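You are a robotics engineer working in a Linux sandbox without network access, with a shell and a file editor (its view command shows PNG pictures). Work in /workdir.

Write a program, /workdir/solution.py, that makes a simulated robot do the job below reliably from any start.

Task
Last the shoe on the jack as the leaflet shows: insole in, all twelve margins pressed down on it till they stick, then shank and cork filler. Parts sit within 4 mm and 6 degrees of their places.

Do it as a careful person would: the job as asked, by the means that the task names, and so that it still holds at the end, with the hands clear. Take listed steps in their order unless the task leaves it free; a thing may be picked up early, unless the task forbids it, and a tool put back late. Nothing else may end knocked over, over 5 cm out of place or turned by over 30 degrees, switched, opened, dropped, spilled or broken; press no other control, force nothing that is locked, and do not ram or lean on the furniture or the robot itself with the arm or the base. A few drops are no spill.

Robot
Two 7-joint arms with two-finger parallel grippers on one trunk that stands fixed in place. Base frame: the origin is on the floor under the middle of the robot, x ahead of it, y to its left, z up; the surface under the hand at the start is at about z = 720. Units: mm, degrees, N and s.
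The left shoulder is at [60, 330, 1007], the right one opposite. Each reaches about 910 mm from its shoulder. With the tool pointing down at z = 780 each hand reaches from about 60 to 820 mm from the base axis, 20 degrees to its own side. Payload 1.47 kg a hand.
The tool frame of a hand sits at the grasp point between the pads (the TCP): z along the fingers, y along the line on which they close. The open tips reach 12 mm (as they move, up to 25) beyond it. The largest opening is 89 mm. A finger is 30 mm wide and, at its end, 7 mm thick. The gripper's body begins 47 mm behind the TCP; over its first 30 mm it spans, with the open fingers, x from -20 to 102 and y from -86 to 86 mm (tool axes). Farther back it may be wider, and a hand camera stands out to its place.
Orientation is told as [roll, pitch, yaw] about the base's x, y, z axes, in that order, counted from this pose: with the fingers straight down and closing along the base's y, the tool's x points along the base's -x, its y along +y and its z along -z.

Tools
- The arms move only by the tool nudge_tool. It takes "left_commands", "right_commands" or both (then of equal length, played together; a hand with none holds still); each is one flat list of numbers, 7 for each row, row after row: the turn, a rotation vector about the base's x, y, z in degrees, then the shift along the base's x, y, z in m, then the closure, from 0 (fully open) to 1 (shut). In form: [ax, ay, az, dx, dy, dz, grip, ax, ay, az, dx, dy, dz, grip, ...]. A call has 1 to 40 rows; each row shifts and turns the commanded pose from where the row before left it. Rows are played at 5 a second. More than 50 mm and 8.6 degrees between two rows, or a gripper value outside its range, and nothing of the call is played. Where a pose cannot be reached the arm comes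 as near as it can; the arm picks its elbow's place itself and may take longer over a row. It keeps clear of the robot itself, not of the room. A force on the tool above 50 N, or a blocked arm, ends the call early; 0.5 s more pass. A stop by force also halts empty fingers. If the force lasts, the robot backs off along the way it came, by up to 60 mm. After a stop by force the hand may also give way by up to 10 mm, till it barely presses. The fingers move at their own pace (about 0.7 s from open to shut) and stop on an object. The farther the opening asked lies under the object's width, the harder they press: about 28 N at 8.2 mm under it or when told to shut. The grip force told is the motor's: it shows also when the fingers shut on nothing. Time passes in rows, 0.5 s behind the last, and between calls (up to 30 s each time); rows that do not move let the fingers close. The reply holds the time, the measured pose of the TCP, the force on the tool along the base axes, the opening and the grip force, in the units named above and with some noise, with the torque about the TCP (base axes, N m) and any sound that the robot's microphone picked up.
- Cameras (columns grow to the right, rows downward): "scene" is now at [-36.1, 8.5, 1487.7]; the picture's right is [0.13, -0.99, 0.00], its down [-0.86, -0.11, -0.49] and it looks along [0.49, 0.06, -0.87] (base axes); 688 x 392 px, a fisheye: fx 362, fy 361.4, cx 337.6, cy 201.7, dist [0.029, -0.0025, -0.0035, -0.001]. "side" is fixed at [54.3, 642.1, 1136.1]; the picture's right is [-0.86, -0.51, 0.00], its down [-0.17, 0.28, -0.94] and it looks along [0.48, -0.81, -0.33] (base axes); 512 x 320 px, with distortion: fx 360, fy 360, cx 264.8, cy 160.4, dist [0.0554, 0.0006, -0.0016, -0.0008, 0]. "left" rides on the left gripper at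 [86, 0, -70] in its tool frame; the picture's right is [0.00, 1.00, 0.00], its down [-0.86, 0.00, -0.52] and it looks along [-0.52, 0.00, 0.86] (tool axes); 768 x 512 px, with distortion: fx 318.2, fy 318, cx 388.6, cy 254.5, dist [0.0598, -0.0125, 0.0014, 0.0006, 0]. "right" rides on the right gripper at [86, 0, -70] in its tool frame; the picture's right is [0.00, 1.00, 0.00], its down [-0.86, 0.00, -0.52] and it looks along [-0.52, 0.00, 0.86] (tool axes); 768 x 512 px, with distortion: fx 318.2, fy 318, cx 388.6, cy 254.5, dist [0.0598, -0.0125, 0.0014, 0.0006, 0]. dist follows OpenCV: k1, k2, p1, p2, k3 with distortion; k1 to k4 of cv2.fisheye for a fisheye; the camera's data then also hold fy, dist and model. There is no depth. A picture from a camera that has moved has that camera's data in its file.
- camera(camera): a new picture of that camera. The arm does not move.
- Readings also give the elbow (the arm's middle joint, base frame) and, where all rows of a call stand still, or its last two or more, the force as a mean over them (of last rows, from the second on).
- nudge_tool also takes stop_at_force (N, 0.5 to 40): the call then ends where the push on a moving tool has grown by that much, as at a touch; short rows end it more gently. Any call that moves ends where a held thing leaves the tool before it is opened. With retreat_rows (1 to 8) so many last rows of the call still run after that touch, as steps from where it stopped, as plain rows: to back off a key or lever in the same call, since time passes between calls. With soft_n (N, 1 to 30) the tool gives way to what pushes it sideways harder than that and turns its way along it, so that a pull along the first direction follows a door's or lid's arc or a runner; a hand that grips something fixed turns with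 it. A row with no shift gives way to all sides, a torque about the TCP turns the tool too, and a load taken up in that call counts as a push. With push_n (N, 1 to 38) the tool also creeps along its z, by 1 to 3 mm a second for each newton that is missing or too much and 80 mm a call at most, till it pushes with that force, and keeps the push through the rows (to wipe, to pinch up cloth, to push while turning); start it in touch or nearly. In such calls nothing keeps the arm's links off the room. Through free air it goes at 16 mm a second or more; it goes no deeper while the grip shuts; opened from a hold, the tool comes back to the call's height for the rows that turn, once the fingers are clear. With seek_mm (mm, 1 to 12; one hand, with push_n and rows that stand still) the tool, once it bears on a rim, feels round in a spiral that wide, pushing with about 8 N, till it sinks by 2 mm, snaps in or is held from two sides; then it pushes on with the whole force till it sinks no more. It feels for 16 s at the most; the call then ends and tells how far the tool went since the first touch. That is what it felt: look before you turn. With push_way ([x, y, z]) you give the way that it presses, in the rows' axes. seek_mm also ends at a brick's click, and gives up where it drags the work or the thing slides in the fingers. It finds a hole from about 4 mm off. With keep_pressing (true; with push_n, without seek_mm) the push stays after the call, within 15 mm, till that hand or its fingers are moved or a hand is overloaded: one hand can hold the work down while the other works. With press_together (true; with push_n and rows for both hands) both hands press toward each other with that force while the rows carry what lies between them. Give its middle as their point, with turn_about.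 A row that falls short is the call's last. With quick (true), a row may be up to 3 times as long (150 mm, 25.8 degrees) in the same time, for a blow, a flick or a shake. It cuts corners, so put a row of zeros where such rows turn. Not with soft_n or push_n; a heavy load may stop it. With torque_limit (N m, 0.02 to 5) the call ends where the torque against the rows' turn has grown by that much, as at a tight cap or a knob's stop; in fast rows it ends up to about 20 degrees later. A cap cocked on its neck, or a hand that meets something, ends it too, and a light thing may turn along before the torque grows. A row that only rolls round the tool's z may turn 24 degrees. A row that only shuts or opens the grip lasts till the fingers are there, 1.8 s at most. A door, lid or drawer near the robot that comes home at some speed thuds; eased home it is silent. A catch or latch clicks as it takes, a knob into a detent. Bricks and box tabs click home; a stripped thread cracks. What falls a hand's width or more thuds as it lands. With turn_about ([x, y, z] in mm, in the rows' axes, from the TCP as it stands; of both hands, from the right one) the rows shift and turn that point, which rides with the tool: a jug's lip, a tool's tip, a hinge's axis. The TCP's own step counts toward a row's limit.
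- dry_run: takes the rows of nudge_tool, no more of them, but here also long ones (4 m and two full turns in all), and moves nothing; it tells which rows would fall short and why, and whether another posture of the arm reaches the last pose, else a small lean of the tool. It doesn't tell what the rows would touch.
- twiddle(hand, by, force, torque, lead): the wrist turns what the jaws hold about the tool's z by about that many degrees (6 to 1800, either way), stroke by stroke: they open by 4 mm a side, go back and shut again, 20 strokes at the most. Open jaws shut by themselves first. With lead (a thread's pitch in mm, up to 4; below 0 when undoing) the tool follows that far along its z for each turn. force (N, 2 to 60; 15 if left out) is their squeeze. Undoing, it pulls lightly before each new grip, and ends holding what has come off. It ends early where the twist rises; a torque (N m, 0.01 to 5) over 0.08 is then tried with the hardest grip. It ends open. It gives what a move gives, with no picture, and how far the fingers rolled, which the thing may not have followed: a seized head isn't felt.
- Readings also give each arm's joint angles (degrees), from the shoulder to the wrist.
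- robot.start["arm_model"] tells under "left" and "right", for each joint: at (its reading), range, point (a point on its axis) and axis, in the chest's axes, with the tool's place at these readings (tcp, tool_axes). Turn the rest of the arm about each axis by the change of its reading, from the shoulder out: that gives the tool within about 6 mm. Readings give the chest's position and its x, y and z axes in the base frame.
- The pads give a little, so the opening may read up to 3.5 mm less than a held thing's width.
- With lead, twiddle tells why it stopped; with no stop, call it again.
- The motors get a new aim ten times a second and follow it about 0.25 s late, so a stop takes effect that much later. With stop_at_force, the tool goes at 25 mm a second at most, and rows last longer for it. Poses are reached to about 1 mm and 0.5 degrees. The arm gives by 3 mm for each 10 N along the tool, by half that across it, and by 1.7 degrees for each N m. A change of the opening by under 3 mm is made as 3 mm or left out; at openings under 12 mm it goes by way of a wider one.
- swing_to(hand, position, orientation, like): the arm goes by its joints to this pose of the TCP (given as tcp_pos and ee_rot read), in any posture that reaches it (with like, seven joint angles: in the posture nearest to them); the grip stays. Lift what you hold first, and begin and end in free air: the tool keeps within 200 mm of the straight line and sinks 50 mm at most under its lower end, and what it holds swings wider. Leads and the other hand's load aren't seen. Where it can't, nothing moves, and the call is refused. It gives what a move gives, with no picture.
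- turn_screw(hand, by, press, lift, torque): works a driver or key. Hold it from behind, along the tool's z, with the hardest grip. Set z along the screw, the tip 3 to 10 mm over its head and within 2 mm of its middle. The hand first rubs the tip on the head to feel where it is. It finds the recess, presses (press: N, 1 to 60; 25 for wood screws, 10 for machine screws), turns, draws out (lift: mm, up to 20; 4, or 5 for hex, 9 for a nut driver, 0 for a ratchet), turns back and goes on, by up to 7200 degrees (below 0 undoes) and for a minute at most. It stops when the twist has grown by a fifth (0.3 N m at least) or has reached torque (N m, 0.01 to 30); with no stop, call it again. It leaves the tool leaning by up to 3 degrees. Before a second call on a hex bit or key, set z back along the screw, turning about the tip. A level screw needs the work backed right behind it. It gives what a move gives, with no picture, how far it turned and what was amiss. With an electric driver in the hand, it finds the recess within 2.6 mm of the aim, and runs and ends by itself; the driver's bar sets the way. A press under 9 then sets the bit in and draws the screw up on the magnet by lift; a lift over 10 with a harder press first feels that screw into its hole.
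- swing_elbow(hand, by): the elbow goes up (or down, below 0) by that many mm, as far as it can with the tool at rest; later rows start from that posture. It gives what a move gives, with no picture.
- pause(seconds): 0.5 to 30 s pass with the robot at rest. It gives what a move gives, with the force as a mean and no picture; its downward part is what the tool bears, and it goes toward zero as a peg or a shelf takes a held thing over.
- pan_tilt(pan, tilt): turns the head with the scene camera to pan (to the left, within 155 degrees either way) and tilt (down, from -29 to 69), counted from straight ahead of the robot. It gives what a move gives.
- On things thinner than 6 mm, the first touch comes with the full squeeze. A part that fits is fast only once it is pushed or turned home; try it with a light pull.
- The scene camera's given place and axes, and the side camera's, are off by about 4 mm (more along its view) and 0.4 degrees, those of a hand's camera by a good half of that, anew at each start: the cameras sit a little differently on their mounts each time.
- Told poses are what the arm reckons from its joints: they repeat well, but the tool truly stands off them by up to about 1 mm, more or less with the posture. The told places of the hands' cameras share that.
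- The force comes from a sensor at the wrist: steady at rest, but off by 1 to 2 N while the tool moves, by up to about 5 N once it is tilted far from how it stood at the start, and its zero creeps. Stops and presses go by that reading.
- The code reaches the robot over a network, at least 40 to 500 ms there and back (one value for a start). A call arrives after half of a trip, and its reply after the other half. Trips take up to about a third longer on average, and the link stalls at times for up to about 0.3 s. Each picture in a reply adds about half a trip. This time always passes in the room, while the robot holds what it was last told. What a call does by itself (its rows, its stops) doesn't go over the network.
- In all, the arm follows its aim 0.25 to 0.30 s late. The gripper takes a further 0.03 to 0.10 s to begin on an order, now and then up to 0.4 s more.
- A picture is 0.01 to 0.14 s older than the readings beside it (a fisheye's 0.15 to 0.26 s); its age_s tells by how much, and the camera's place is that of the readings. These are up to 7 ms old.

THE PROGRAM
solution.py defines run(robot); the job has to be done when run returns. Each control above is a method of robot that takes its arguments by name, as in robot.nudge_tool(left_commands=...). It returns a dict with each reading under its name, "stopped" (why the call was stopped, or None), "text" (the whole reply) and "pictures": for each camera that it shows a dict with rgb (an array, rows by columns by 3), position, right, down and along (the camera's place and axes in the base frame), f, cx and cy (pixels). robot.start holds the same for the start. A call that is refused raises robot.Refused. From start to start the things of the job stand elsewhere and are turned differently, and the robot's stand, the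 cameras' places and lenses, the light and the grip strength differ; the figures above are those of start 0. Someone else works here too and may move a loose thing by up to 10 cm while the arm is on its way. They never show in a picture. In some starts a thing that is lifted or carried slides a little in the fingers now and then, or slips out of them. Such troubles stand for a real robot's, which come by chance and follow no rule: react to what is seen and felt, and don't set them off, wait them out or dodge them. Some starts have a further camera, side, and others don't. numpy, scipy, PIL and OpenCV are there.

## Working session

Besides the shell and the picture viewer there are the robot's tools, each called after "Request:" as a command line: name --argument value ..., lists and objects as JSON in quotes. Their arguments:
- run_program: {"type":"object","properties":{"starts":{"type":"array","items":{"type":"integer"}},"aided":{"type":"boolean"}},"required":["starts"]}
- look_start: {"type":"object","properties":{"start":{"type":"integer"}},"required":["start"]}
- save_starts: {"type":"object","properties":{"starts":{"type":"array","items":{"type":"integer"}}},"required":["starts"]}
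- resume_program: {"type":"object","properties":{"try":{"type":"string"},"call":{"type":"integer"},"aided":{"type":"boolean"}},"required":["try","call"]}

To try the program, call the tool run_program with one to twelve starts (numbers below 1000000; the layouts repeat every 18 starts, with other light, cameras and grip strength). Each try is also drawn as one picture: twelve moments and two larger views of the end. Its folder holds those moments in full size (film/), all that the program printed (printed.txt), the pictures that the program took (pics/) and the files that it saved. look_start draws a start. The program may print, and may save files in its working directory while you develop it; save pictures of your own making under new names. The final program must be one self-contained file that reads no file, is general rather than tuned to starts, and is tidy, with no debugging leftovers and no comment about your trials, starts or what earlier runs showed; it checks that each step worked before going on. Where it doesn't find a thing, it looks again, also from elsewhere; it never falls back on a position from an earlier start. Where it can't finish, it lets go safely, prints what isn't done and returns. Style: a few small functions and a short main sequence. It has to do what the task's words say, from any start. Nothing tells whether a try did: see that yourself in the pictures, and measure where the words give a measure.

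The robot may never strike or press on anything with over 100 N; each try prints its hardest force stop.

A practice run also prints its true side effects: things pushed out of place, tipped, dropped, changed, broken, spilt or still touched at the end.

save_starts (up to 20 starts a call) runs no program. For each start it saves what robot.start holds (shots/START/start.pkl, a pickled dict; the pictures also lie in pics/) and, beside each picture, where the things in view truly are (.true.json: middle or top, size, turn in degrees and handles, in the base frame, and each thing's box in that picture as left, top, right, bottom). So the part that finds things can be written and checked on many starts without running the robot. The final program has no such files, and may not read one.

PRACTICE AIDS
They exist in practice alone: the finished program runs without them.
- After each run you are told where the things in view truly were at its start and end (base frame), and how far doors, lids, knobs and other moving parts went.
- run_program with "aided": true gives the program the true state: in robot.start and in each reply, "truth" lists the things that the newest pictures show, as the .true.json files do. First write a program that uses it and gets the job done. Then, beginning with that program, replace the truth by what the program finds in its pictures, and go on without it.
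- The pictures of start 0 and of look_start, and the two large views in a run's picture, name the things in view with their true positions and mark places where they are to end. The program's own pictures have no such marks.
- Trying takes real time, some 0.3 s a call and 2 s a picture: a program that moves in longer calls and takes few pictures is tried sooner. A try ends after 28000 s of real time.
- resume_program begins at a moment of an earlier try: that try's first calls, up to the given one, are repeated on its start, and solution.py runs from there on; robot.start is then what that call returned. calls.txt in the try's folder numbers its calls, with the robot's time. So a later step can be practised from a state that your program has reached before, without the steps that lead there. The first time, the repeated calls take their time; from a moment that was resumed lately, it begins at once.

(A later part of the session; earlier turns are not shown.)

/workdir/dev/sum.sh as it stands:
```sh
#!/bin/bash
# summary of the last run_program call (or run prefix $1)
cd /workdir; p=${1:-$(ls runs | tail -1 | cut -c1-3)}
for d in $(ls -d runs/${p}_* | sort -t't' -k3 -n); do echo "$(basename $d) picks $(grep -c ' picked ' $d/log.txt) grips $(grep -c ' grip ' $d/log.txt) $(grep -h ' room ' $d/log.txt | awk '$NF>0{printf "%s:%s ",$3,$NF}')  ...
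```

Request:
run_program --starts '[7,13,5,4,12,9]' --aided true

```text
start 7: the program ran to its end; ended at 454 s after 239 calls; force stops 3, the hardest at 79 N; side effects: none; picture: runs/019_start7/film.png
truly, at the start (base frame, mm): riveted insole board middle [731.0, 107.0, 754.0], turned -30.0 degrees; wooden shank middle [475.0, -101.0, 752.0], turned -16.0 degrees; cork filler middle [616.0, -143.0, 752.0], turned -16.0 degrees; jack shoe heel back margin middle [524.0, 77.0, 847.0], turned to 102.0 degrees (shut 0.0, open 102.0); jack shoe outer heel corner margin middle [515.0, 43.0, 847.0], turned to 102.0 degrees (shut 0.0, open 102.0); jack shoe inner heel corner margin middle [558.0, 86.0, 847.0], turned to 102.0 degrees (shut 0.0, open 102.0); jack shoe outer ball margin middle [629.0, -98.0, 848.0], turned to 102.0 degrees (shut 0.0, open 102.0); jack shoe outer waist margin middle [585.0, -41.0, 847.0], turned to 102.0 degrees (shut 0.0, open 102.0); jack shoe outer quarter margin middle [543.0, 7.0, 846.0], turned to 102.0 degrees (shut 0.0, open 102.0); jack shoe inner quarter margin middle [593.0, 57.0, 847.0], turned to 102.0 degrees (shut 0.0, open 102.0); jack shoe outer toe margin middle [684.0, -130.0, 847.0], turned to 102.0 degrees (shut 0.0, open 102.0); filler rest middle [552.0, -124.0, 735.0], turned -16.0 degrees; jack shoe toe tip margin middle [732.0, -128.0, 846.0], turned to 102.0 degrees (shut 0.0, open 102.0); jack shoe inner waist margin middle [637.0, 10.0, 848.0], turned to 102.0 degrees (shut 0.0, open 102.0); jack shoe inner ball margin middle [696.0, -29.0, 849.0], turned to 102.0 degrees (shut 0.0, open 102.0); jack shoe inner toe margin middle [735.0, -79.0, 847.0], turned to 102.0 degrees (shut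 0.0, open 102.0)
truly, at the end (base frame, mm): riveted insole board middle [624.0, -25.0, 838.0], turned -46.0 degrees; wooden shank middle [596.0, 1.0, 839.0], turned -46.0 degrees; cork filler middle [667.0, -70.0, 839.0], turned -46.0 degrees; jack shoe outer ball margin middle [640.0, -87.0, 839.0], turned to 0.5 degrees (shut 0.0, open 102.0); jack shoe inner ball margin middle [687.0, -41.0, 839.0], turned to 0.5 degrees (shut 0.0, open 102.0); jack shoe outer toe margin middle [688.0, -118.0, 839.0], turned to 0.5 degrees (shut 0.0, open 102.0); jack shoe inner toe margin middle [723.0, -84.0, 839.0], turned to 0.5 degrees (shut 0.0, open 102.0); jack shoe inner waist margin middle [627.0, -1.0, 839.0], turned to 0.5 degrees (shut 0.0, open 102.0); jack shoe outer waist margin middle [596.0, -33.0, 839.0], turned to 0.5 degrees (shut 0.0, open 102.0); jack shoe toe tip margin middle [724.0, -119.0, 839.0], turned to 0.5 degrees (shut 0.0, open 102.0); jack shoe outer quarter margin middle [551.0, 16.0, 839.0], turned to 0.5 degrees (shut 0.0, open 102.0); jack shoe inner quarter margin middle [583.0, 48.0, 839.0], turned to 0.6 degrees (shut 0.0, open 102.0); jack shoe outer heel corner margin middle [528.0, 46.0, 839.0], turned to 0.5 degrees (shut 0.0, open 102.0); jack shoe inner heel corner margin middle [554.0, 72.0, 839.0], turned to 0.5 degrees (shut 0.0, open 102.0); jack shoe heel back margin middle [534.0, 67.0, 839.0], turned to 0.5 degrees (shut 0.0, open 102.0); filler rest middle [535.0, -139.0, 735.0], turned -14.0 degrees
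truly, parts that move: jack shoe heel back margin turns from 0 (shut) to 102 (open) degrees: 102 at the start, -0 to 102.1 on the way, 0.5 at the end; jack shoe outer heel corner margin turns from 0 (shut) to 102 (open) degrees: 102 at the start, -0 to 102 on the way, 0.5 at the end; jack shoe inner heel corner margin turns from 0 (shut) to 102 (open) degrees: 102 at the start, -0 to 102.1 on the way, 0.5 at the end; jack shoe outer ball margin turns from 0 (shut) to 102 (open) degrees: 102 at the start, -0 to 102 on the way, 0.5 at the end; jack shoe outer waist margin turns from 0 (shut) to 102 (open) degrees: 102 at the start, -0 to 120.1 on the way, 0.5 at the end; jack shoe outer quarter margin turns from 0 (shut) to 102 (open) degrees: 102 at the start, -0 to 102 on the way, 0.5 at the end; jack shoe inner quarter margin turns from 0 (shut) to 102 (open) degrees: 102 at the start, -0 to 102 on the way, 0.6 at the end; jack shoe outer toe margin turns from 0 (shut) to 102 (open) degrees: 102 at the start, -0 to 102 on the way, 0.5 at the end
['Not done: the cork filler could not be picked up\n']

start 13: the program ran to its end; ended at 116 s after 51 calls; force stops 0; side effects: none; picture: runs/019_start13/film.png
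truly, at the start (base frame, mm): riveted insole board middle [372.0, 64.0, 754.0], turned -3.0 degrees; wooden shank middle [262.0, -201.0, 752.0], turned -6.0 degrees; cork filler middle [408.0, -217.0, 752.0], turned -6.0 degrees; jack shoe inner toe margin middle [525.0, 14.0, 847.0], turned to 102.0 degrees (shut 0.0, open 102.0); jack shoe inner ball margin middle [462.0, 22.0, 849.0], turned to 102.0 degrees (shut 0.0, open 102.0); jack shoe toe tip margin middle [558.0, -22.0, 846.0], turned to 102.0 degrees (shut 0.0, open 102.0); jack shoe outer toe margin middle [525.0, -58.0, 847.0], turned to 102.0 degrees (shut 0.0, open 102.0); jack shoe outer ball margin middle [464.0, -74.0, 848.0], turned to 102.0 degrees (shut 0.0, open 102.0); jack shoe inner waist margin middle [393.0, 8.0, 848.0], turned to 102.0 degrees (shut 0.0, open 102.0); jack shoe outer waist margin middle [393.0, -65.0, 847.0], turned to 102.0 degrees (shut 0.0, open 102.0); jack shoe inner quarter margin middle [329.0, 9.0, 847.0], turned to 102.0 degrees (shut 0.0, open 102.0); jack shoe outer quarter margin middle [328.0, -61.0, 846.0], turned to 102.0 degrees (shut 0.0, open 102.0); jack shoe inner heel corner margin middle [284.0, 6.0, 847.0], turned to 102.0 degrees (shut 0.0, open 102.0); jack shoe outer heel corner margin middle [284.0, -55.0, 847.0], turned to 102.0 degrees (shut 0.0, open 102.0); jack shoe heel back margin middle [266.0, -25.0, 847.0], turned to 102.0 degrees (shut 0.0, open 102.0); lasting leaflet middle [738.0, 17.0, 853.0], turned -89.0 degrees
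truly, at the end (base frame, mm): riveted insole board middle [372.0, 64.0, 754.0], turned -3.0 degrees; wooden shank middle [262.0, -201.0, 752.0], turned -6.0 degrees; cork filler middle [408.0, -217.0, 752.0], turned -6.0 degrees; filler rest middle [342.0, -210.0, 735.0], turned -6.0 degrees; jack shoe outer quarter margin middle [328.0, -61.0, 846.0], turned to 102.0 degrees (shut 0.0, open 102.0); jack shoe outer waist margin middle [393.0, -65.0, 847.0], turned to 102.0 degrees (shut 0.0, open 102.0); jack shoe outer heel corner margin middle [284.0, -55.0, 847.0], turned to 102.0 degrees (shut 0.0, open 102.0); jack shoe outer ball margin middle [464.0, -74.0, 848.0], turned to 102.0 degrees (shut 0.0, open 102.0); jack shoe heel back margin middle [266.0, -25.0, 847.0], turned to 102.0 degrees (shut 0.0, open 102.0); lasted black shoe middle [515.0, 590.0, 786.0], turned -90.0 degrees; jack shoe inner heel corner margin middle [284.0, 6.0, 847.0], turned to 102.0 degrees (shut 0.0, open 102.0); jack shoe inner waist margin middle [393.0, 8.0, 848.0], turned to 102.0 degrees (shut 0.0, open 102.0); jack shoe inner quarter margin middle [328.0, -4.0, 839.0], turned to 0.6 degrees (shut 0.0, open 102.0); jack shoe outer toe margin middle [525.0, -58.0, 847.0], turned to 102.0 degrees (shut 0.0, open 102.0); jack shoe inner ball margin middle [462.0, 22.0, 849.0], turned to 102.0 degrees (shut 0.0, open 102.0); soling cradle middle [515.0, 590.0, 754.0], turned -90.0 degrees
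truly, parts that move: jack shoe inner toe margin turns from 0 (shut) to 102 (open) degrees: 102 at the start, 102 to 102 on the way, 102 at the end; jack shoe inner ball margin turns from 0 (shut) to 102 (open) degrees: 102 at the start, 102 to 102 on the way, 102 at the end; jack shoe toe tip margin turns from 0 (shut) to 102 (open) degrees: 102 at the start, 102 to 102 on the way, 102 at the end; jack shoe outer toe margin turns from 0 (shut) to 102 (open) degrees: 102 at the start, 102 to 102 on the way, 102 at the end; jack shoe outer ball margin turns from 0 (shut) to 102 (open) degrees: 102 at the start, 102 to 102 on the way, 102 at the end; jack shoe inner waist margin turns from 0 (shut) to 102 (open) degrees: 102 at the start, 102 to 102 on the way, 102 at the end; jack shoe outer waist margin turns from 0 (shut) to 102 (open) degrees: 102 at the start, 102 to 102 on the way, 102 at the end; jack shoe inner quarter margin turns from 0 (shut) to 102 (open) degrees: 102 at the start, 0.5 to 104.7 on the way, 0.6 at the end
['Not done: the insole could not be picked up\n']

start 5: the program ran to its end; ended at 351 s after 171 calls; force stops 0; side effects: none; picture: runs/019_start5/film.png
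truly, at the start (base frame, mm): riveted insole board middle [466.0, 224.0, 754.0], turned -22.0 degrees; wooden shank middle [323.0, 6.0, 752.0], turned -28.0 degrees; cork filler middle [452.0, -63.0, 752.0], turned -28.0 degrees; jack shoe inner waist margin middle [443.0, 108.0, 848.0], turned to 102.0 degrees (shut 0.0, open 102.0); jack shoe inner quarter margin middle [379.0, 109.0, 847.0], turned to 102.0 degrees (shut 0.0, open 102.0); jack shoe inner heel corner margin middle [334.0, 106.0, 847.0], turned to 102.0 degrees (shut 0.0, open 102.0); jack shoe inner ball margin middle [512.0, 122.0, 849.0], turned to 102.0 degrees (shut 0.0, open 102.0); jack shoe heel back margin middle [316.0, 75.0, 847.0], turned to 102.0 degrees (shut 0.0, open 102.0); jack shoe outer quarter margin middle [378.0, 39.0, 846.0], turned to 102.0 degrees (shut 0.0, open 102.0); jack shoe outer waist margin middle [443.0, 35.0, 847.0], turned to 102.0 degrees (shut 0.0, open 102.0); jack shoe outer heel corner margin middle [334.0, 45.0, 847.0], turned to 102.0 degrees (shut 0.0, open 102.0); jack shoe inner toe margin middle [575.0, 114.0, 847.0], turned to 102.0 degrees (shut 0.0, open 102.0); jack shoe outer ball margin middle [514.0, 26.0, 848.0], turned to 102.0 degrees (shut 0.0, open 102.0); jack shoe outer toe margin middle [575.0, 42.0, 847.0], turned to 102.0 degrees (shut 0.0, open 102.0); jack shoe toe tip margin middle [608.0, 78.0, 846.0], turned to 102.0 degrees (shut 0.0, open 102.0); insole rest middle [466.0, 225.0, 735.0], turned -22.0 degrees
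truly, at the end (base frame, mm): riveted insole board middle [463.0, 76.0, 838.0], turned 0.0 degrees; wooden shank middle [426.0, 74.0, 839.0], turned 0.0 degrees; cork filler middle [534.0, 73.0, 839.0], turned 0.0 degrees; jack shoe inner heel corner margin middle [341.0, 93.0, 839.0], turned to 0.5 degrees (shut 0.0, open 102.0); jack shoe inner quarter margin middle [378.0, 96.0, 839.0], turned to 0.5 degrees (shut 0.0, open 102.0); jack shoe heel back margin middle [330.0, 75.0, 839.0], turned to 0.5 degrees (shut 0.0, open 102.0); jack shoe inner waist margin middle [444.0, 93.0, 839.0], turned to 0.5 degrees (shut 0.0, open 102.0); jack shoe outer heel corner margin middle [341.0, 57.0, 839.0], turned to 0.5 degrees (shut 0.0, open 102.0); jack shoe outer quarter margin middle [379.0, 52.0, 839.0], turned to 0.5 degrees (shut 0.0, open 102.0); jack shoe inner ball margin middle [515.0, 107.0, 839.0], turned to 0.5 degrees (shut 0.0, open 102.0); insole rest middle [466.0, 225.0, 735.0], turned -22.0 degrees; jack shoe outer waist margin middle [444.0, 48.0, 839.0], turned to 0.5 degrees (shut 0.0, open 102.0); jack shoe inner toe margin middle [570.0, 102.0, 839.0], turned to 0.5 degrees (shut 0.0, open 102.0); jack shoe outer ball margin middle [514.0, 41.0, 839.0], turned to 0.5 degrees (shut 0.0, open 102.0); jack shoe toe tip margin middle [596.0, 78.0, 839.0], turned to 0.5 degrees (shut 0.0, open 102.0); jack shoe outer toe margin middle [570.0, 53.0, 839.0], turned to 0.5 degrees (shut 0.0, open 102.0)
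truly, parts that move: jack shoe inner waist margin turns from 0 (shut) to 102 (open) degrees: 102 at the start, -0 to 113.4 on the way, 0.5 at the end; jack shoe inner quarter margin turns from 0 (shut) to 102 (open) degrees: 102 at the start, -0 to 102 on the way, 0.5 at the end; jack shoe inner heel corner margin turns from 0 (shut) to 102 (open) degrees: 102 at the start, -0 to 102 on the way, 0.5 at the end; jack shoe inner ball margin turns from 0 (shut) to 102 (open) degrees: 102 at the start, -0 to 102 on the way, 0.5 at the end; jack shoe heel back margin turns from 0 (shut) to 102 (open) degrees: 102 at the start, -0 to 102 on the way, 0.5 at the end; jack shoe outer quarter margin turns from 0 (shut) to 102 (open) degrees: 102 at the start, -0 to 102 on the way, 0.5 at the end; jack shoe outer waist margin turns from 0 (shut) to 102 (open) degrees: 102 at the start, -0 to 119.1 on the way, 0.5 at the end; jack shoe outer heel corner margin turns from 0 (shut) to 102 (open) degrees: 102 at the start, -0 to 102 on the way, 0.5 at the end
[]

start 4: the program ran to its end; ended at 358 s after 174 calls; force stops 0; side effects: none; picture: runs/019_start4/film.png
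truly, at the start (base frame, mm): riveted insole board middle [496.0, 140.0, 754.0], turned 27.0 degrees; wooden shank middle [529.0, -76.0, 752.0], turned -21.0 degrees; cork filler middle [666.0, -129.0, 752.0], turned -21.0 degrees; jack shoe inner heel corner margin middle [434.0, 56.0, 847.0], turned to 102.0 degrees (shut 0.0, open 102.0); jack shoe heel back margin middle [416.0, 25.0, 847.0], turned to 102.0 degrees (shut 0.0, open 102.0); jack shoe inner quarter margin middle [479.0, 59.0, 847.0], turned to 102.0 degrees (shut 0.0, open 102.0); jack shoe outer heel corner margin middle [434.0, -5.0, 847.0], turned to 102.0 degrees (shut 0.0, open 102.0); jack shoe outer quarter margin middle [478.0, -11.0, 846.0], turned to 102.0 degrees (shut 0.0, open 102.0); jack shoe inner waist margin middle [543.0, 57.0, 848.0], turned to 102.0 degrees (shut 0.0, open 102.0); jack shoe outer waist margin middle [543.0, -15.0, 847.0], turned to 102.0 degrees (shut 0.0, open 102.0); jack shoe inner ball margin middle [612.0, 72.0, 849.0], turned to 102.0 degrees (shut 0.0, open 102.0); jack shoe outer ball margin middle [614.0, -24.0, 848.0], turned to 102.0 degrees (shut 0.0, open 102.0); insole rest middle [496.0, 141.0, 735.0], turned 27.0 degrees; jack shoe inner toe margin middle [675.0, 64.0, 847.0], turned to 102.0 degrees (shut 0.0, open 102.0); jack shoe outer toe margin middle [675.0, -9.0, 847.0], turned to 102.0 degrees (shut 0.0, open 102.0); jack shoe toe tip margin middle [708.0, 28.0, 846.0], turned to 102.0 degrees (shut 0.0, open 102.0)
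truly, at the end (base frame, mm): riveted insole board middle [561.0, 25.0, 838.0], turned -1.0 degrees; wooden shank middle [523.0, 24.0, 839.0], turned -1.0 degrees; cork filler middle [633.0, 23.0, 839.0], turned 0.0 degrees; jack shoe outer toe margin middle [670.0, 3.0, 839.0], turned to 0.5 degrees (shut 0.0, open 102.0); jack shoe toe tip margin middle [696.0, 28.0, 839.0], turned to 0.6 degrees (shut 0.0, open 102.0); jack shoe inner toe margin middle [670.0, 52.0, 839.0], turned to 0.5 degrees (shut 0.0, open 102.0); jack shoe inner ball margin middle [615.0, 57.0, 839.0], turned to 0.5 degrees (shut 0.0, open 102.0); jack shoe outer ball margin middle [614.0, -10.0, 839.0], turned to 0.5 degrees (shut 0.0, open 102.0); jack shoe inner waist margin middle [544.0, 43.0, 839.0], turned to 0.5 degrees (shut 0.0, open 102.0); jack shoe outer waist margin middle [544.0, -2.0, 839.0], turned to 0.5 degrees (shut 0.0, open 102.0); jack shoe outer quarter margin middle [479.0, 1.0, 839.0], turned to 0.5 degrees (shut 0.0, open 102.0); jack shoe inner quarter margin middle [478.0, 46.0, 839.0], turned to 0.5 degrees (shut 0.0, open 102.0); lasting leaflet middle [859.0, 44.0, 853.0], turned -92.0 degrees; filler rest middle [603.0, -105.0, 735.0], turned -21.0 degrees; jack shoe outer heel corner margin middle [441.0, 7.0, 839.0], turned to 0.5 degrees (shut 0.0, open 102.0); jack shoe inner heel corner margin middle [441.0, 43.0, 839.0], turned to 0.5 degrees (shut 0.0, open 102.0)
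truly, parts that move: jack shoe inner heel corner margin turns from 0 (shut) to 102 (open) degrees: 102 at the start, -0 to 102 on the way, 0.5 at the end; jack shoe heel back margin turns from 0 (shut) to 102 (open) degrees: 102 at the start, -0 to 102 on the way, 0.5 at the end; jack shoe inner quarter margin turns from 0 (shut) to 102 (open) degrees: 102 at the start, -0 to 102 on the way, 0.5 at the end; jack shoe outer heel corner margin turns from 0 (shut) to 102 (open) degrees: 102 at the start, -0 to 102 on the way, 0.5 at the end; jack shoe outer quarter margin turns from 0 (shut) to 102 (open) degrees: 102 at the start, -0 to 102 on the way, 0.5 at the end; jack shoe inner waist margin turns from 0 (shut) to 102 (open) degrees: 102 at the start, -0 to 114.9 on the way, 0.5 at the end; jack shoe outer waist margin turns from 0 (shut) to 102 (open) degrees: 102 at the start, -0 to 120.3 on the way, 0.5 at the end; jack shoe inner ball margin turns from 0 (shut) to 102 (open) degrees: 102 at the start, -0 to 102 on the way, 0.5 at the end
[]

start 12: the program ran to its end; ended at 343 s after 179 calls; force stops 0; side effects: none; picture: runs/019_start12/film.png
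truly, at the start (base frame, mm): riveted insole board middle [586.0, 17.0, 754.0], turned -38.0 degrees; wooden shank middle [361.0, -118.0, 752.0], turned -22.0 degrees; cork filler middle [497.0, -174.0, 752.0], turned -22.0 degrees; jack shoe inner heel corner margin middle [488.0, 15.0, 847.0], turned to 102.0 degrees (shut 0.0, open 102.0); jack shoe heel back margin middle [453.0, 6.0, 847.0], turned to 102.0 degrees (shut 0.0, open 102.0); jack shoe outer heel corner margin middle [445.0, -28.0, 847.0], turned to 102.0 degrees (shut 0.0, open 102.0); jack shoe inner quarter margin middle [522.0, -14.0, 847.0], turned to 102.0 degrees (shut 0.0, open 102.0); jack shoe outer quarter margin middle [472.0, -63.0, 846.0], turned to 102.0 degrees (shut 0.0, open 102.0); jack shoe inner waist margin middle [566.0, -61.0, 848.0], turned to 102.0 degrees (shut 0.0, open 102.0); jack shoe outer waist margin middle [515.0, -111.0, 847.0], turned to 102.0 degrees (shut 0.0, open 102.0); jack shoe inner ball margin middle [625.0, -99.0, 849.0], turned to 102.0 degrees (shut 0.0, open 102.0); insole rest middle [586.0, 18.0, 735.0], turned -38.0 degrees; jack shoe outer ball margin middle [559.0, -168.0, 848.0], turned to 102.0 degrees (shut 0.0, open 102.0); jack shoe outer toe margin middle [613.0, -201.0, 847.0], turned to 102.0 degrees (shut 0.0, open 102.0); filler rest middle [435.0, -148.0, 735.0], turned -22.0 degrees; jack shoe inner toe margin middle [664.0, -149.0, 847.0], turned to 102.0 degrees (shut 0.0, open 102.0)
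truly, at the end (base frame, mm): riveted insole board middle [557.0, -98.0, 838.0], turned -46.0 degrees; wooden shank middle [528.0, -73.0, 839.0], turned -45.0 degrees; cork filler middle [605.0, -151.0, 841.0], turned -45.0 degrees; jack shoe outer ball margin middle [569.0, -158.0, 839.0], turned to 0.5 degrees (shut 0.0, open 102.0); jack shoe outer waist margin middle [525.0, -103.0, 839.0], turned to 0.5 degrees (shut 0.0, open 102.0); filler rest middle [427.0, -158.0, 735.0], turned -19.0 degrees; jack shoe outer toe margin middle [617.0, -189.0, 839.0], turned to 0.5 degrees (shut 0.0, open 102.0); jack shoe outer quarter margin middle [481.0, -55.0, 839.0], turned to 0.5 degrees (shut 0.0, open 102.0); jack shoe outer heel corner margin middle [458.0, -24.0, 839.0], turned to 0.5 degrees (shut 0.0, open 102.0); jack shoe inner waist margin middle [557.0, -72.0, 839.0], turned to 0.5 degrees (shut 0.0, open 102.0); jack shoe toe tip margin middle [653.0, -189.0, 839.0], turned to 0.6 degrees (shut 0.0, open 102.0); jack shoe heel back margin middle [463.0, -3.0, 839.0], turned to 0.5 degrees (shut 0.0, open 102.0); jack shoe inner ball margin middle [617.0, -112.0, 839.0], turned to 0.5 degrees (shut 0.0, open 102.0); jack shoe inner quarter margin middle [512.0, -22.0, 839.0], turned to 0.5 degrees (shut 0.0, open 102.0); jack shoe inner toe margin middle [652.0, -154.0, 839.0], turned to 0.5 degrees (shut 0.0, open 102.0); jack shoe inner heel corner margin middle [483.0, 2.0, 839.0], turned to 0.5 degrees (shut 0.0, open 102.0)
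truly, parts that move: jack shoe inner heel corner margin turns from 0 (shut) to 102 (open) degrees: 102 at the start, -0 to 102 on the way, 0.5 at the end; jack shoe heel back margin turns from 0 (shut) to 102 (open) degrees: 102 at the start, -0 to 102 on the way, 0.5 at the end; jack shoe outer heel corner margin turns from 0 (shut) to 102 (open) degrees: 102 at the start, -0 to 102 on the way, 0.5 at the end; jack shoe inner quarter margin turns from 0 (shut) to 102 (open) degrees: 102 at the start, -0 to 102 on the way, 0.5 at the end; jack shoe outer quarter margin turns from 0 (shut) to 102 (open) degrees: 102 at the start, -0 to 102 on the way, 0.5 at the end; jack shoe inner waist margin turns from 0 (shut) to 102 (open) degrees: 102 at the start, -0 to 115.5 on the way, 0.5 at the end; jack shoe outer waist margin turns from 0 (shut) to 102 (open) degrees: 102 at the start, -0 to 116 on the way, 0.5 at the end; jack shoe inner ball margin turns from 0 (shut) to 102 (open) degrees: 102 at the start, -0 to 102 on the way, 0.5 at the end
[]

start 9: the program ran to its end; ended at 385 s after 216 calls; force stops 0; side effects: none; picture: runs/019_start9/film.png
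truly, at the start (base frame, mm): riveted insole board middle [591.0, 155.0, 754.0], turned -25.0 degrees; wooden shank middle [511.0, -79.0, 752.0], turned -33.0 degrees; cork filler middle [635.0, -160.0, 752.0], turned -33.0 degrees; jack shoe inner quarter margin middle [479.0, 60.0, 847.0], turned to 102.0 degrees (shut 0.0, open 102.0); jack shoe inner heel corner margin middle [434.0, 56.0, 847.0], turned to 102.0 degrees (shut 0.0, open 102.0); jack shoe inner waist margin middle [543.0, 58.0, 848.0], turned to 102.0 degrees (shut 0.0, open 102.0); jack shoe heel back margin middle [416.0, 25.0, 847.0], turned to 102.0 degrees (shut 0.0, open 102.0); jack shoe inner ball margin middle [612.0, 72.0, 849.0], turned to 102.0 degrees (shut 0.0, open 102.0); jack shoe outer heel corner margin middle [434.0, -5.0, 847.0], turned to 102.0 degrees (shut 0.0, open 102.0); jack shoe outer quarter margin middle [478.0, -11.0, 846.0], turned to 102.0 degrees (shut 0.0, open 102.0); jack shoe outer waist margin middle [543.0, -15.0, 847.0], turned to 102.0 degrees (shut 0.0, open 102.0); jack shoe inner toe margin middle [675.0, 64.0, 847.0], turned to 102.0 degrees (shut 0.0, open 102.0); jack shoe outer ball margin middle [614.0, -24.0, 848.0], turned to 102.0 degrees (shut 0.0, open 102.0); insole rest middle [591.0, 156.0, 735.0], turned -25.0 degrees; jack shoe outer toe margin middle [675.0, -8.0, 847.0], turned to 102.0 degrees (shut 0.0, open 102.0); jack shoe toe tip margin middle [708.0, 28.0, 846.0], turned to 102.0 degrees (shut 0.0, open 102.0)
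truly, at the end (base frame, mm): riveted insole board middle [562.0, 24.0, 838.0], turned 1.0 degrees; wooden shank middle [525.0, 22.0, 839.0], turned 1.0 degrees; cork filler middle [633.0, 24.0, 839.0], turned 0.0 degrees; jack shoe outer ball margin middle [614.0, -9.0, 839.0], turned to 0.5 degrees (shut 0.0, open 102.0); jack shoe inner ball margin middle [615.0, 57.0, 839.0], turned to 0.5 degrees (shut 0.0, open 102.0); jack shoe outer toe margin middle [670.0, 3.0, 839.0], turned to 0.5 degrees (shut 0.0, open 102.0); jack shoe inner toe margin middle [670.0, 52.0, 839.0], turned to 0.5 degrees (shut 0.0, open 102.0); jack shoe toe tip margin middle [696.0, 28.0, 839.0], turned to 0.5 degrees (shut 0.0, open 102.0); jack shoe inner waist margin middle [544.0, 43.0, 839.0], turned to 0.5 degrees (shut 0.0, open 102.0); jack shoe outer waist margin middle [544.0, -2.0, 839.0], turned to 0.5 degrees (shut 0.0, open 102.0); jack shoe outer quarter margin middle [479.0, 2.0, 839.0], turned to 0.5 degrees (shut 0.0, open 102.0); jack shoe inner quarter margin middle [478.0, 46.0, 839.0], turned to 0.5 degrees (shut 0.0, open 102.0); jack shoe outer heel corner margin middle [441.0, 7.0, 839.0], turned to 0.5 degrees (shut 0.0, open 102.0); jack shoe inner heel corner margin middle [441.0, 43.0, 839.0], turned to 0.5 degrees (shut 0.0, open 102.0); jack shoe heel back margin middle [430.0, 25.0, 839.0], turned to 0.5 degrees (shut 0.0, open 102.0); insole rest middle [591.0, 156.0, 735.0], turned -25.0 degrees
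truly, parts that move: jack shoe inner quarter margin turns from 0 (shut) to 102 (open) degrees: 102 at the start, -0 to 102 on the way, 0.5 at the end; jack shoe inner heel corner margin turns from 0 (shut) to 102 (open) degrees: 102 at the start, -0 to 102 on the way, 0.5 at the end; jack shoe inner waist margin turns from 0 (shut) to 102 (open) degrees: 102 at the start, -0 to 108.8 on the way, 0.5 at the end; jack shoe heel back margin turns from 0 (shut) to 102 (open) degrees: 102 at the start, -0 to 102 on the way, 0.5 at the end; jack shoe inner ball margin turns from 0 (shut) to 102 (open) degrees: 102 at the start, -0 to 102 on the way, 0.5 at the end; jack shoe outer heel corner margin turns from 0 (shut) to 102 (open) degrees: 102 at the start, -0 to 102 on the way, 0.5 at the end; jack shoe outer quarter margin turns from 0 (shut) to 102 (open) degrees: 102 at the start, -0 to 102 on the way, 0.5 at the end; jack shoe outer waist margin turns from 0 (shut) to 102 (open) degrees: 102 at the start, -0 to 106.5 on the way, 0.5 at the end
['Not done: the cork filler could not be picked up\n']
```

```bash
cd /workdir; bash dev/sum.sh
```

```text
019_start4 picks 3 grips 4 insole:16  END t357 r(-1.4,0.2 z838 y-1 t0) w(-2.4,1.2 z839 y-1 t0) c(-2.2,-1.5 z839 y0 t0) up []  
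019_start5 picks 3 grips 4 shank:29  END t350 r(0.6,1.0 z838 y0 t0) w(0.6,1.0 z839 y0 t0) c(-1.2,-1.7 z839 y0 t0) up []  
019_start7 picks 4 grips 10 cork:25  Not done: the cork filler could not be picked up END t453 r(-3.5,-1.1 z838 y-1 t0) w(-4.7,-0.5 z839 y-1 t0) c(-14.0,-2.2 z839 y-1 t0) up []  
019_start9 picks 4 grips 10 shank:10  Not done: the cork filler could not be picked up END t385 r(-0.4,-1.0 z838 y1 t0) w(-0.4,-1.0 z839 y1 t0) c(-2.2,-0.7 z839 y0 t0) up []  
019_start12 picks 3 grips 5 insole:28 cork:15  END t342 r(0.8,-0.2 z838 y-1 t0) w(-0.4,-1.0 z839 y0 t0) c(-0.6,-3.4 z841 y0 t4) up []  
019_start13 picks 1 grips 6 insole:28  Not done: the insole could not be picked up END t115 r(-40.5,89.0 z754 y-3 t0) w(-113.5,-174.0 z752 y-6 t0) c(-77.3,-191.7 z752 y-6 t0) up ['outer waist', 'outer ball', 'outer quarter', 'outer heel corner', 'outer toe', 'heel back', 'inner waist', 'inner heel corner', 'inner ball', 'toe tip', 'inner toe']  
```

```bash
cd /workdir; ls; wc -l src/*.py dev/*; ls runs | tail -20
```

```text
dev
pics
runs
shots
solution.py
src
start0
tab.py
   59 src/a_head.py
  200 src/b_vision.py
  106 src/c_motion.py
  338 src/d_task.py
    2 dev/build.sh
   18 dev/clear.py
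   20 dev/col.py
    1 dev/fing.pkl
   58 dev/fing.py
   24 dev/fing2.py
   63 dev/hook.py
   36 dev/lib0.py
    2 dev/mk.sh
   16 dev/mont.py
   65 dev/outl.pkl
   49 dev/outl.py
   17 dev/ov.py
    4 dev/sum.sh
   16 dev/t_fit.py
   19 dev/t_search.py
   11 dev/tlib.py
   36 dev/vis.py
 1160 total
010_start0
011_start1
011_start10
011_start15
011_start16
011_start3
011_start8
012_start17
013_start13
014_start0
015_start0
016_start18
017_start18
018_start18
019_start12
019_start13
019_start4
019_start5
019_start7
019_start9
```

```bash
cd /workdir; cat src/a_head.py src/b_vision.py
```

```text
"""Last a shoe on the jack: insole, twelve margins, shank, cork filler.

Units are mm, degrees and N. A pose is a 4 x 4 matrix in the base frame. A part's
frame lies in its top face, x toward the toe. A hand's frame lies at the TCP and is
parallel to the base frame while the fingers point down and close along y.
"""
from collections import namedtuple

import cv2
import numpy as np
from scipy.ndimage import map_coordinates
from scipy.optimize import least_squares
from scipy.spatial.transform import Rotation

TABLE_TOP, REST_BOARD, REST_BATTENS, LAST_TOP, HINGE = 720, 740, 750, 834, 837
TRAVEL_HEIGHT, LOOK_HEIGHT, OPEN = 925, 1030, 88.7

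SOLE = np.array([
    (-141, -4), (-138, -15), (-132.5, -22), (-125, -27), (-113.5, -30.5), (-89.5, -32.3),
    (-44.5, -30.6), (-14.5, -32.6), (-2, -34.8), (20.5, -40.1), (42.5, -43), (54.5, -43.4),
    (73.5, -41.2), (87, -38.4), (105.5, -30.9), (128, -19.2), (136, -13.4), (141, -7),
    (141, 13), (136, 21.7), (124.5, 29.2), (109, 36.4), (97.5, 40.2), (85.5, 42.8),
    (72.5, 43.5), (57.5, 43.1), (43, 40.7), (20, 30.6), (5, 25.2), (-13.5, 21.2),
    (-28.5, 21.6), (-50.5, 23.7), (-74, 28), (-92, 29), (-113.5, 28.3), (-123, 26),
    (-132.5, 20.4), (-138.3, 12.3), (-141, 3)])
CORK_SHAPE = np.array([
    (-48.6, -17.5), (-46.7, -20.9), (-44.2, -22.4), (-29.5, -24), (-17.7, -24.1), (-1, -22.4),
    (9.6, -20.1), (28.6, -12), (45.8, -2.4), (48.5, 0.5), (48.8, 6.3), (46, 10.3), (31.9, 17.3),
    (13.1, 23.4), (0.4, 24.1), (-14.4, 23.7), (-24.2, 22.6), (-45.7, 12.8), (-48.8, 9)])
SHANK_SHAPE = np.array([(-50, -4), (-46, -8), (46, -8), (50, -4),
                        (50, 4), (46, 8), (-46, 8), (-50, 4)], float)

# colours: the ends of the part's range, as log red/green, log green/blue and log brightness
# counted from the table's.
# dots: (x, y, z, radius) of rivets or holes.  grip: (x, y, depth of the fingertips, yaw, width).
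Part = namedtuple('Part', 'name outline dots thickness colours spread grip')
LAST = Part('last', SOLE, (), 0, ((-0.2, 0.05, 0.2), (-0.28, 0.4, -0.1)), (0.07, 0.12, 0.5), None)
INSOLE = Part('insole', SOLE, ((-72, -3.3, 1.2, 2.4), (-2, -3.3, 1.2, 2.4)), 3.4,
              ((0.01, 0.15, 0), (0.03, 0.26, -0.4)), (0.03, 0.055, 0.45), (-26, -4.7, 5.5, -3, 56))
SHANK = Part('shank', SHANK_SHAPE, ((-35, 0, 0, 2.75), (35, 0, 0, 2.75)), 4,
             ((0.1, -0.13, -0.3), (0.34, 0.16, -0.55)), (0.05, 0.07, 0.35), (0, 0, 4.5, 0, 16))
CORK = Part('cork filler', CORK_SHAPE, (), 4,
            ((0.24, 0.33, -0.1), (0.34, 0.52, -0.4)), (0.06, 0.1, 0.4), (-7, 0, 4.5, 3, 47))
SHANK_PLACE, CORK_PLACE = (-37, -3.3, 4), (72.5, -1, 4)

# The margins in the leaflet's order: the middle of the hinge and its heading, inward to its left.
MARGINS = (
    {'toe tip': (142.5, 3, 90), 'inner toe': (111.6, 36, 157.6), 'outer toe': (111.6, -30, 26)},
    {'inner ball': (50.5, 44, 190.4), 'outer ball': (51.6, -45, 0.6),
     'inner waist': (-19.5, 27, 184), 'outer waist': (-19.5, -36, -7.5)},
    {'inner quarter': (-83.5, 31, 175.4), 'outer quarter': (-83.8, -33, -0.6),
     'inner heel corner': (-126.5, 28, 207.3), 'outer heel corner': (-126.5, -27, -28.1),
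     'heel back': (-142.8, 0, -90)})

# The straight edges of the open right-side finger against what lies behind it, in the hand's frame.
FINGER_EDGES = np.array([
    (13.96, -44.35, 22.29, 13.98, -44.35, -8.35), (9.29, -44.35, -10.84, -10.81, -44.35, -10.9),
    (-15, -47.2, -11.27, -15, -51.27, -11.24), (-15, -52.26, -8.75, -15, -52.27, 4.58),
    (-14, -53.91, 6.95, -14, -54.02, 26.57), (-17, -52.55, 29.46, -17, -55.13, 30.04)]).reshape(-1, 2, 3)


# ---------------------------------------------------------------- geometry

def pose(x=0., y=0., z=0., yaw=0., pitch=0., roll=0.):
    matrix = np.eye(4)
    matrix[:3, :3] = Rotation.from_euler('xyz', [roll, pitch, yaw], degrees=True).as_matrix()
    matrix[:3, 3] = x, y, z
    return matrix


def apply(frame, points):
    return np.asarray(points, float) @ frame[:3, :3].T + frame[:3, 3]


def heading(frame):
    return np.degrees(np.arctan2(frame[1, 0], frame[0, 0]))


def tilt(frame):
    return np.degrees(np.arccos(min(frame[2, 2], 1)))


def wrap(angle, period=360):
    return (angle + period / 2) % period - period / 2


def raised(frame, by):
    return pose(z=by) @ frame


def at_height(frame, z):
    return raised(frame, z - frame[2, 3])


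def rim(outline, count=120):
    """Evenly spaced points on an anticlockwise outline, and their outward normals."""
    ring = np.vstack([outline, outline[:1]])
    run = np.r_[0, np.cumsum(np.linalg.norm(np.diff(ring, axis=0), axis=1))]
    at = np.linspace(0, run[-1], count, endpoint=False)
    points = np.column_stack([np.interp(at, run, ring[:, 0]), np.interp(at, run, ring[:, 1]), 0 * at])
    normals = np.cross(np.roll(points, -1, 0) - np.roll(points, 1, 0), [0, 0, 1])
    return points, normals / np.linalg.norm(normals, axis=1, keepdims=True)


# ---------------------------------------------------------------- vision

class View:
    """A picture with its camera; mount corrects the camera's told place."""

    def __init__(self, picture, mount=np.eye(4)):
        self.picture = picture
        self.frame = np.eye(4)
        self.frame[:3] = np.column_stack([picture[k] for k in ('right', 'down', 'along', 'position')])
        self.frame = self.frame @ mount
        self.rgb = cv2.GaussianBlur(np.asarray(picture['rgb'], np.float32), (0, 0), 0.8)
        log = np.log(self.rgb + 10)
        self.colours = np.dstack([log[..., 0] - log[..., 1], log[..., 1] - log[..., 2], log[..., 1]])

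    def project(self, points):
        p, k = self.picture, self.picture['dist']
        local = (points - self.frame[:3, 3]) @ self.frame[:3, :3]
        x, y = (local[..., i] / np.maximum(local[..., 2], 1e-3) for i in (0, 1))
        r2 = x * x + y * y + 1e-12
        if p['model'] == 'fisheye':
            angle = np.arctan(np.sqrt(r2))
            scale = angle * np.polyval([*k[3::-1], 1], angle ** 2) / np.sqrt(r2)
            x, y = x * scale, y * scale
        else:
            r2 = np.minimum(r2, 3)
            scale = 1 + r2 * (k[0] + r2 * (k[1] + r2 * k[4]))
            x, y = (x * scale + 2 * k[2] * x * y + k[3] * (r2 + 2 * x * x),
                    y * scale + 2 * k[3] * x * y + k[2] * (r2 + 2 * y * y))
        return np.stack([p['cx'] + p['f'] * x, p['cy'] + p['fy'] * y], -1)

    def table_colour(self):
        """The commonest colour among the light, wood-like pixels."""
        pixels = self.colours[::3, ::3].reshape(-1, 3)
        colour = np.array([0.105, 0.2, 5.05])
        for width in (0.09, 0.06, 0.04, 0.04):
            near = (abs(pixels - colour) < [0.7 * width, width, 0.6]).all(1)
            if near.any():
                colour = np.median(pixels[near], 0)
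        return colour

    def likeness(self, part, table_colour):
        """How well each pixel has the part's colour, from 0 to 1."""
        first, last = (table_colour + part.colours) / part.spread
        away, axis = self.colours / part.spread - first, last - first
        away -= np.clip(away @ axis / (axis @ axis), 0, 1)[..., None] * axis
        return np.exp(-0.5 * (away ** 2).sum(2)).astype(np.float32)


def sample(image, pixels):
    pixels = np.clip(pixels, -9, 2000).astype(np.float32)
    return cv2.remap(image, pixels[..., 0], pixels[..., 1], cv2.INTER_LINEAR)


def search(view, likeness, part, centre, height, radius, cell=2.):
    """The level pose within radius of centre whose outline best holds the part's colour."""
    half = int((abs(part.outline).max() + 12) / cell)
    steps = np.arange(-half - int(radius / cell), half + int(radius / cell) + 1) * cell
    x, y = np.meshgrid(centre[0] + steps, centre[1] + steps)
    top_view = sample(likeness, view.project(np.dstack([x, y, np.full_like(x, height)])))
    best = (-1, None)
    for yaw in range(0, 360, 4):
        corners = part.outline @ pose(yaw=yaw)[:2, :2].T / cell + half
        inside = np.zeros((2 * half + 1,) * 2, np.uint8)
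        cv2.fillPoly(inside, [np.int32(corners * 16)], 1, shift=4)
        around = cv2.dilate(inside, np.ones((3, 3), np.uint8), iterations=int(9 / cell)) - inside
        template = np.float32(inside / inside.sum() - around / around.sum())
        _, score, _, (i, j) = cv2.minMaxLoc(cv2.matchTemplate(top_view, template, cv2.TM_CCORR))
        if score > best[0]:
            best = (score, pose(x[j + half, i + half], y[j + half, i + half], height, yaw))
    return best


def fit_edges(view, likeness, edges, spread, reaches):
    """Fit a model to the picture's edges; returns its parameters and the share that fits.

    edges(x) gives the pixels of the model's points and a normal pointing out of it at each.
    The parameters x are expected within spread of zero; reaches are search widths in pixels.
    """
    x = np.zeros(len(spread))
    contrast = view.rgb @ np.float32([[1, 0, 0.1], [-1, 1, 0.1], [0, -1, 0.1]])
    height, width = likeness.shape
    for reach in reaches:
        pixels, normals = edges(x)
        offsets = np.arange(-reach - 3, reach + 3.01, 0.25)
        lines = pixels[:, None] + offsets[:, None] * normals[:, None]
        along = normals[:, None, ::-1] * [1, -1]
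        colour, like = (sum(sample(image, lines + k * along) for k in (-1.5, 0, 1.5)) / 3
                        for image in (contrast, likeness))
        step = np.linalg.norm(colour[:, 16:-8] - colour[:, 8:-16], axis=2)
        leaves = np.clip(like[:, :-24] - like[:, 24:], 0, 1)
        rows = np.arange(len(pixels))
        best = (np.sqrt(step) * np.minimum(leaves, 0.3)).argmax(1)
        found = lines[rows, best + 12]
        visible = ((pixels > 3) & (pixels < [width - 4, height - 4])).all(1)
        weight = visible * np.minimum(leaves[rows, best] / 0.2, 1) * np.minimum(step[rows, best] / 4, 1)

        def misses(x):
            return ((edges(x)[0] - found) * normals).sum(1)

        scale = max(reach / 5, 0.5)
        x = least_squares(lambda x: np.r_[weight * robust(misses(x), scale), x / spread], x,
                          x_scale=spread, max_nfev=15).x
    return x, np.mean((abs(misses(x)) < 1.5) & (weight > 0.4))


def robust(misses, scale):
    """Residuals whose squares give the Cauchy loss."""
    return np.sign(misses) * np.sqrt(np.log1p((misses / scale) ** 2))


def pixel_normals(view, points, tangents):
    pixels = view.project(points)
    along = view.project(points + 0.3 * tangents) - pixels
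    along /= np.linalg.norm(along, axis=1, keepdims=True) + 1e-9
    return pixels, along[:, ::-1] * [-1, 1]


def fit_part(view, likeness, part, guess, spread, reaches=(16, 8, 4, 2)):
    """The part's pose near guess; spread is for its own x, y, z, yaw, pitch and roll."""
    camera = apply(np.linalg.inv(guess), view.frame[:3, 3])
    points, normals = rim(part.outline) if part.outline is not None else np.zeros((2, 0, 3))
    points[((camera - points) * normals).sum(1) > 0, 2] -= part.thickness
    tangents = np.cross([0, 0, 1], normals)
    for *centre, radius in part.dots:
        axis = (camera - centre) / np.linalg.norm(camera - centre) if centre[2] else [0, 0, 1]
        ring = np.cross(axis, rim(np.array([(1, 0), (0, 1), (-1, 0), (0, -1)]), 12)[0])
        ring /= np.linalg.norm(ring, axis=1, keepdims=True)
        points = np.vstack([points, centre + radius * ring])
        tangents = np.vstack([tangents, np.cross(ring, axis)])

    def edges(x):
        frame = guess @ pose(*x)
        return pixel_normals(view, apply(frame, points), tangents @ frame[:3, :3].T)

    x, share = fit_edges(view, likeness, edges, np.array(spread, float), reaches)
    return guess @ pose(*x), share


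def fit_mount(picture, hand):
    """How a hand's camera really sits, from the outlines of its open fingers."""
    view = View(picture)
    told = view.frame
    lines = [np.linspace(a, b, int(np.linalg.norm(b - a) / 2) + 2) for a, b in FINGER_EDGES]
    points = np.vstack(lines)
    tangents = np.vstack([np.gradient(line, axis=0) for line in lines])
    points = apply(hand, np.vstack([points, points * [1, -1, 1]]))
    tangents = np.vstack([tangents, tangents * [-1, 1, -1]]) @ hand[:3, :3].T

    def edges(x):
        view.frame = told @ pose(*x)
        return pixel_normals(view, points, tangents)

    dark = np.clip(1 - view.rgb.mean(2) / 160, 0, 1)
    x, share = fit_edges(view, dark, edges, np.array([2, 2, 2, .25, .25, .25]), (24, 12, 6, 3, 2))
    return pose(*x), share
```

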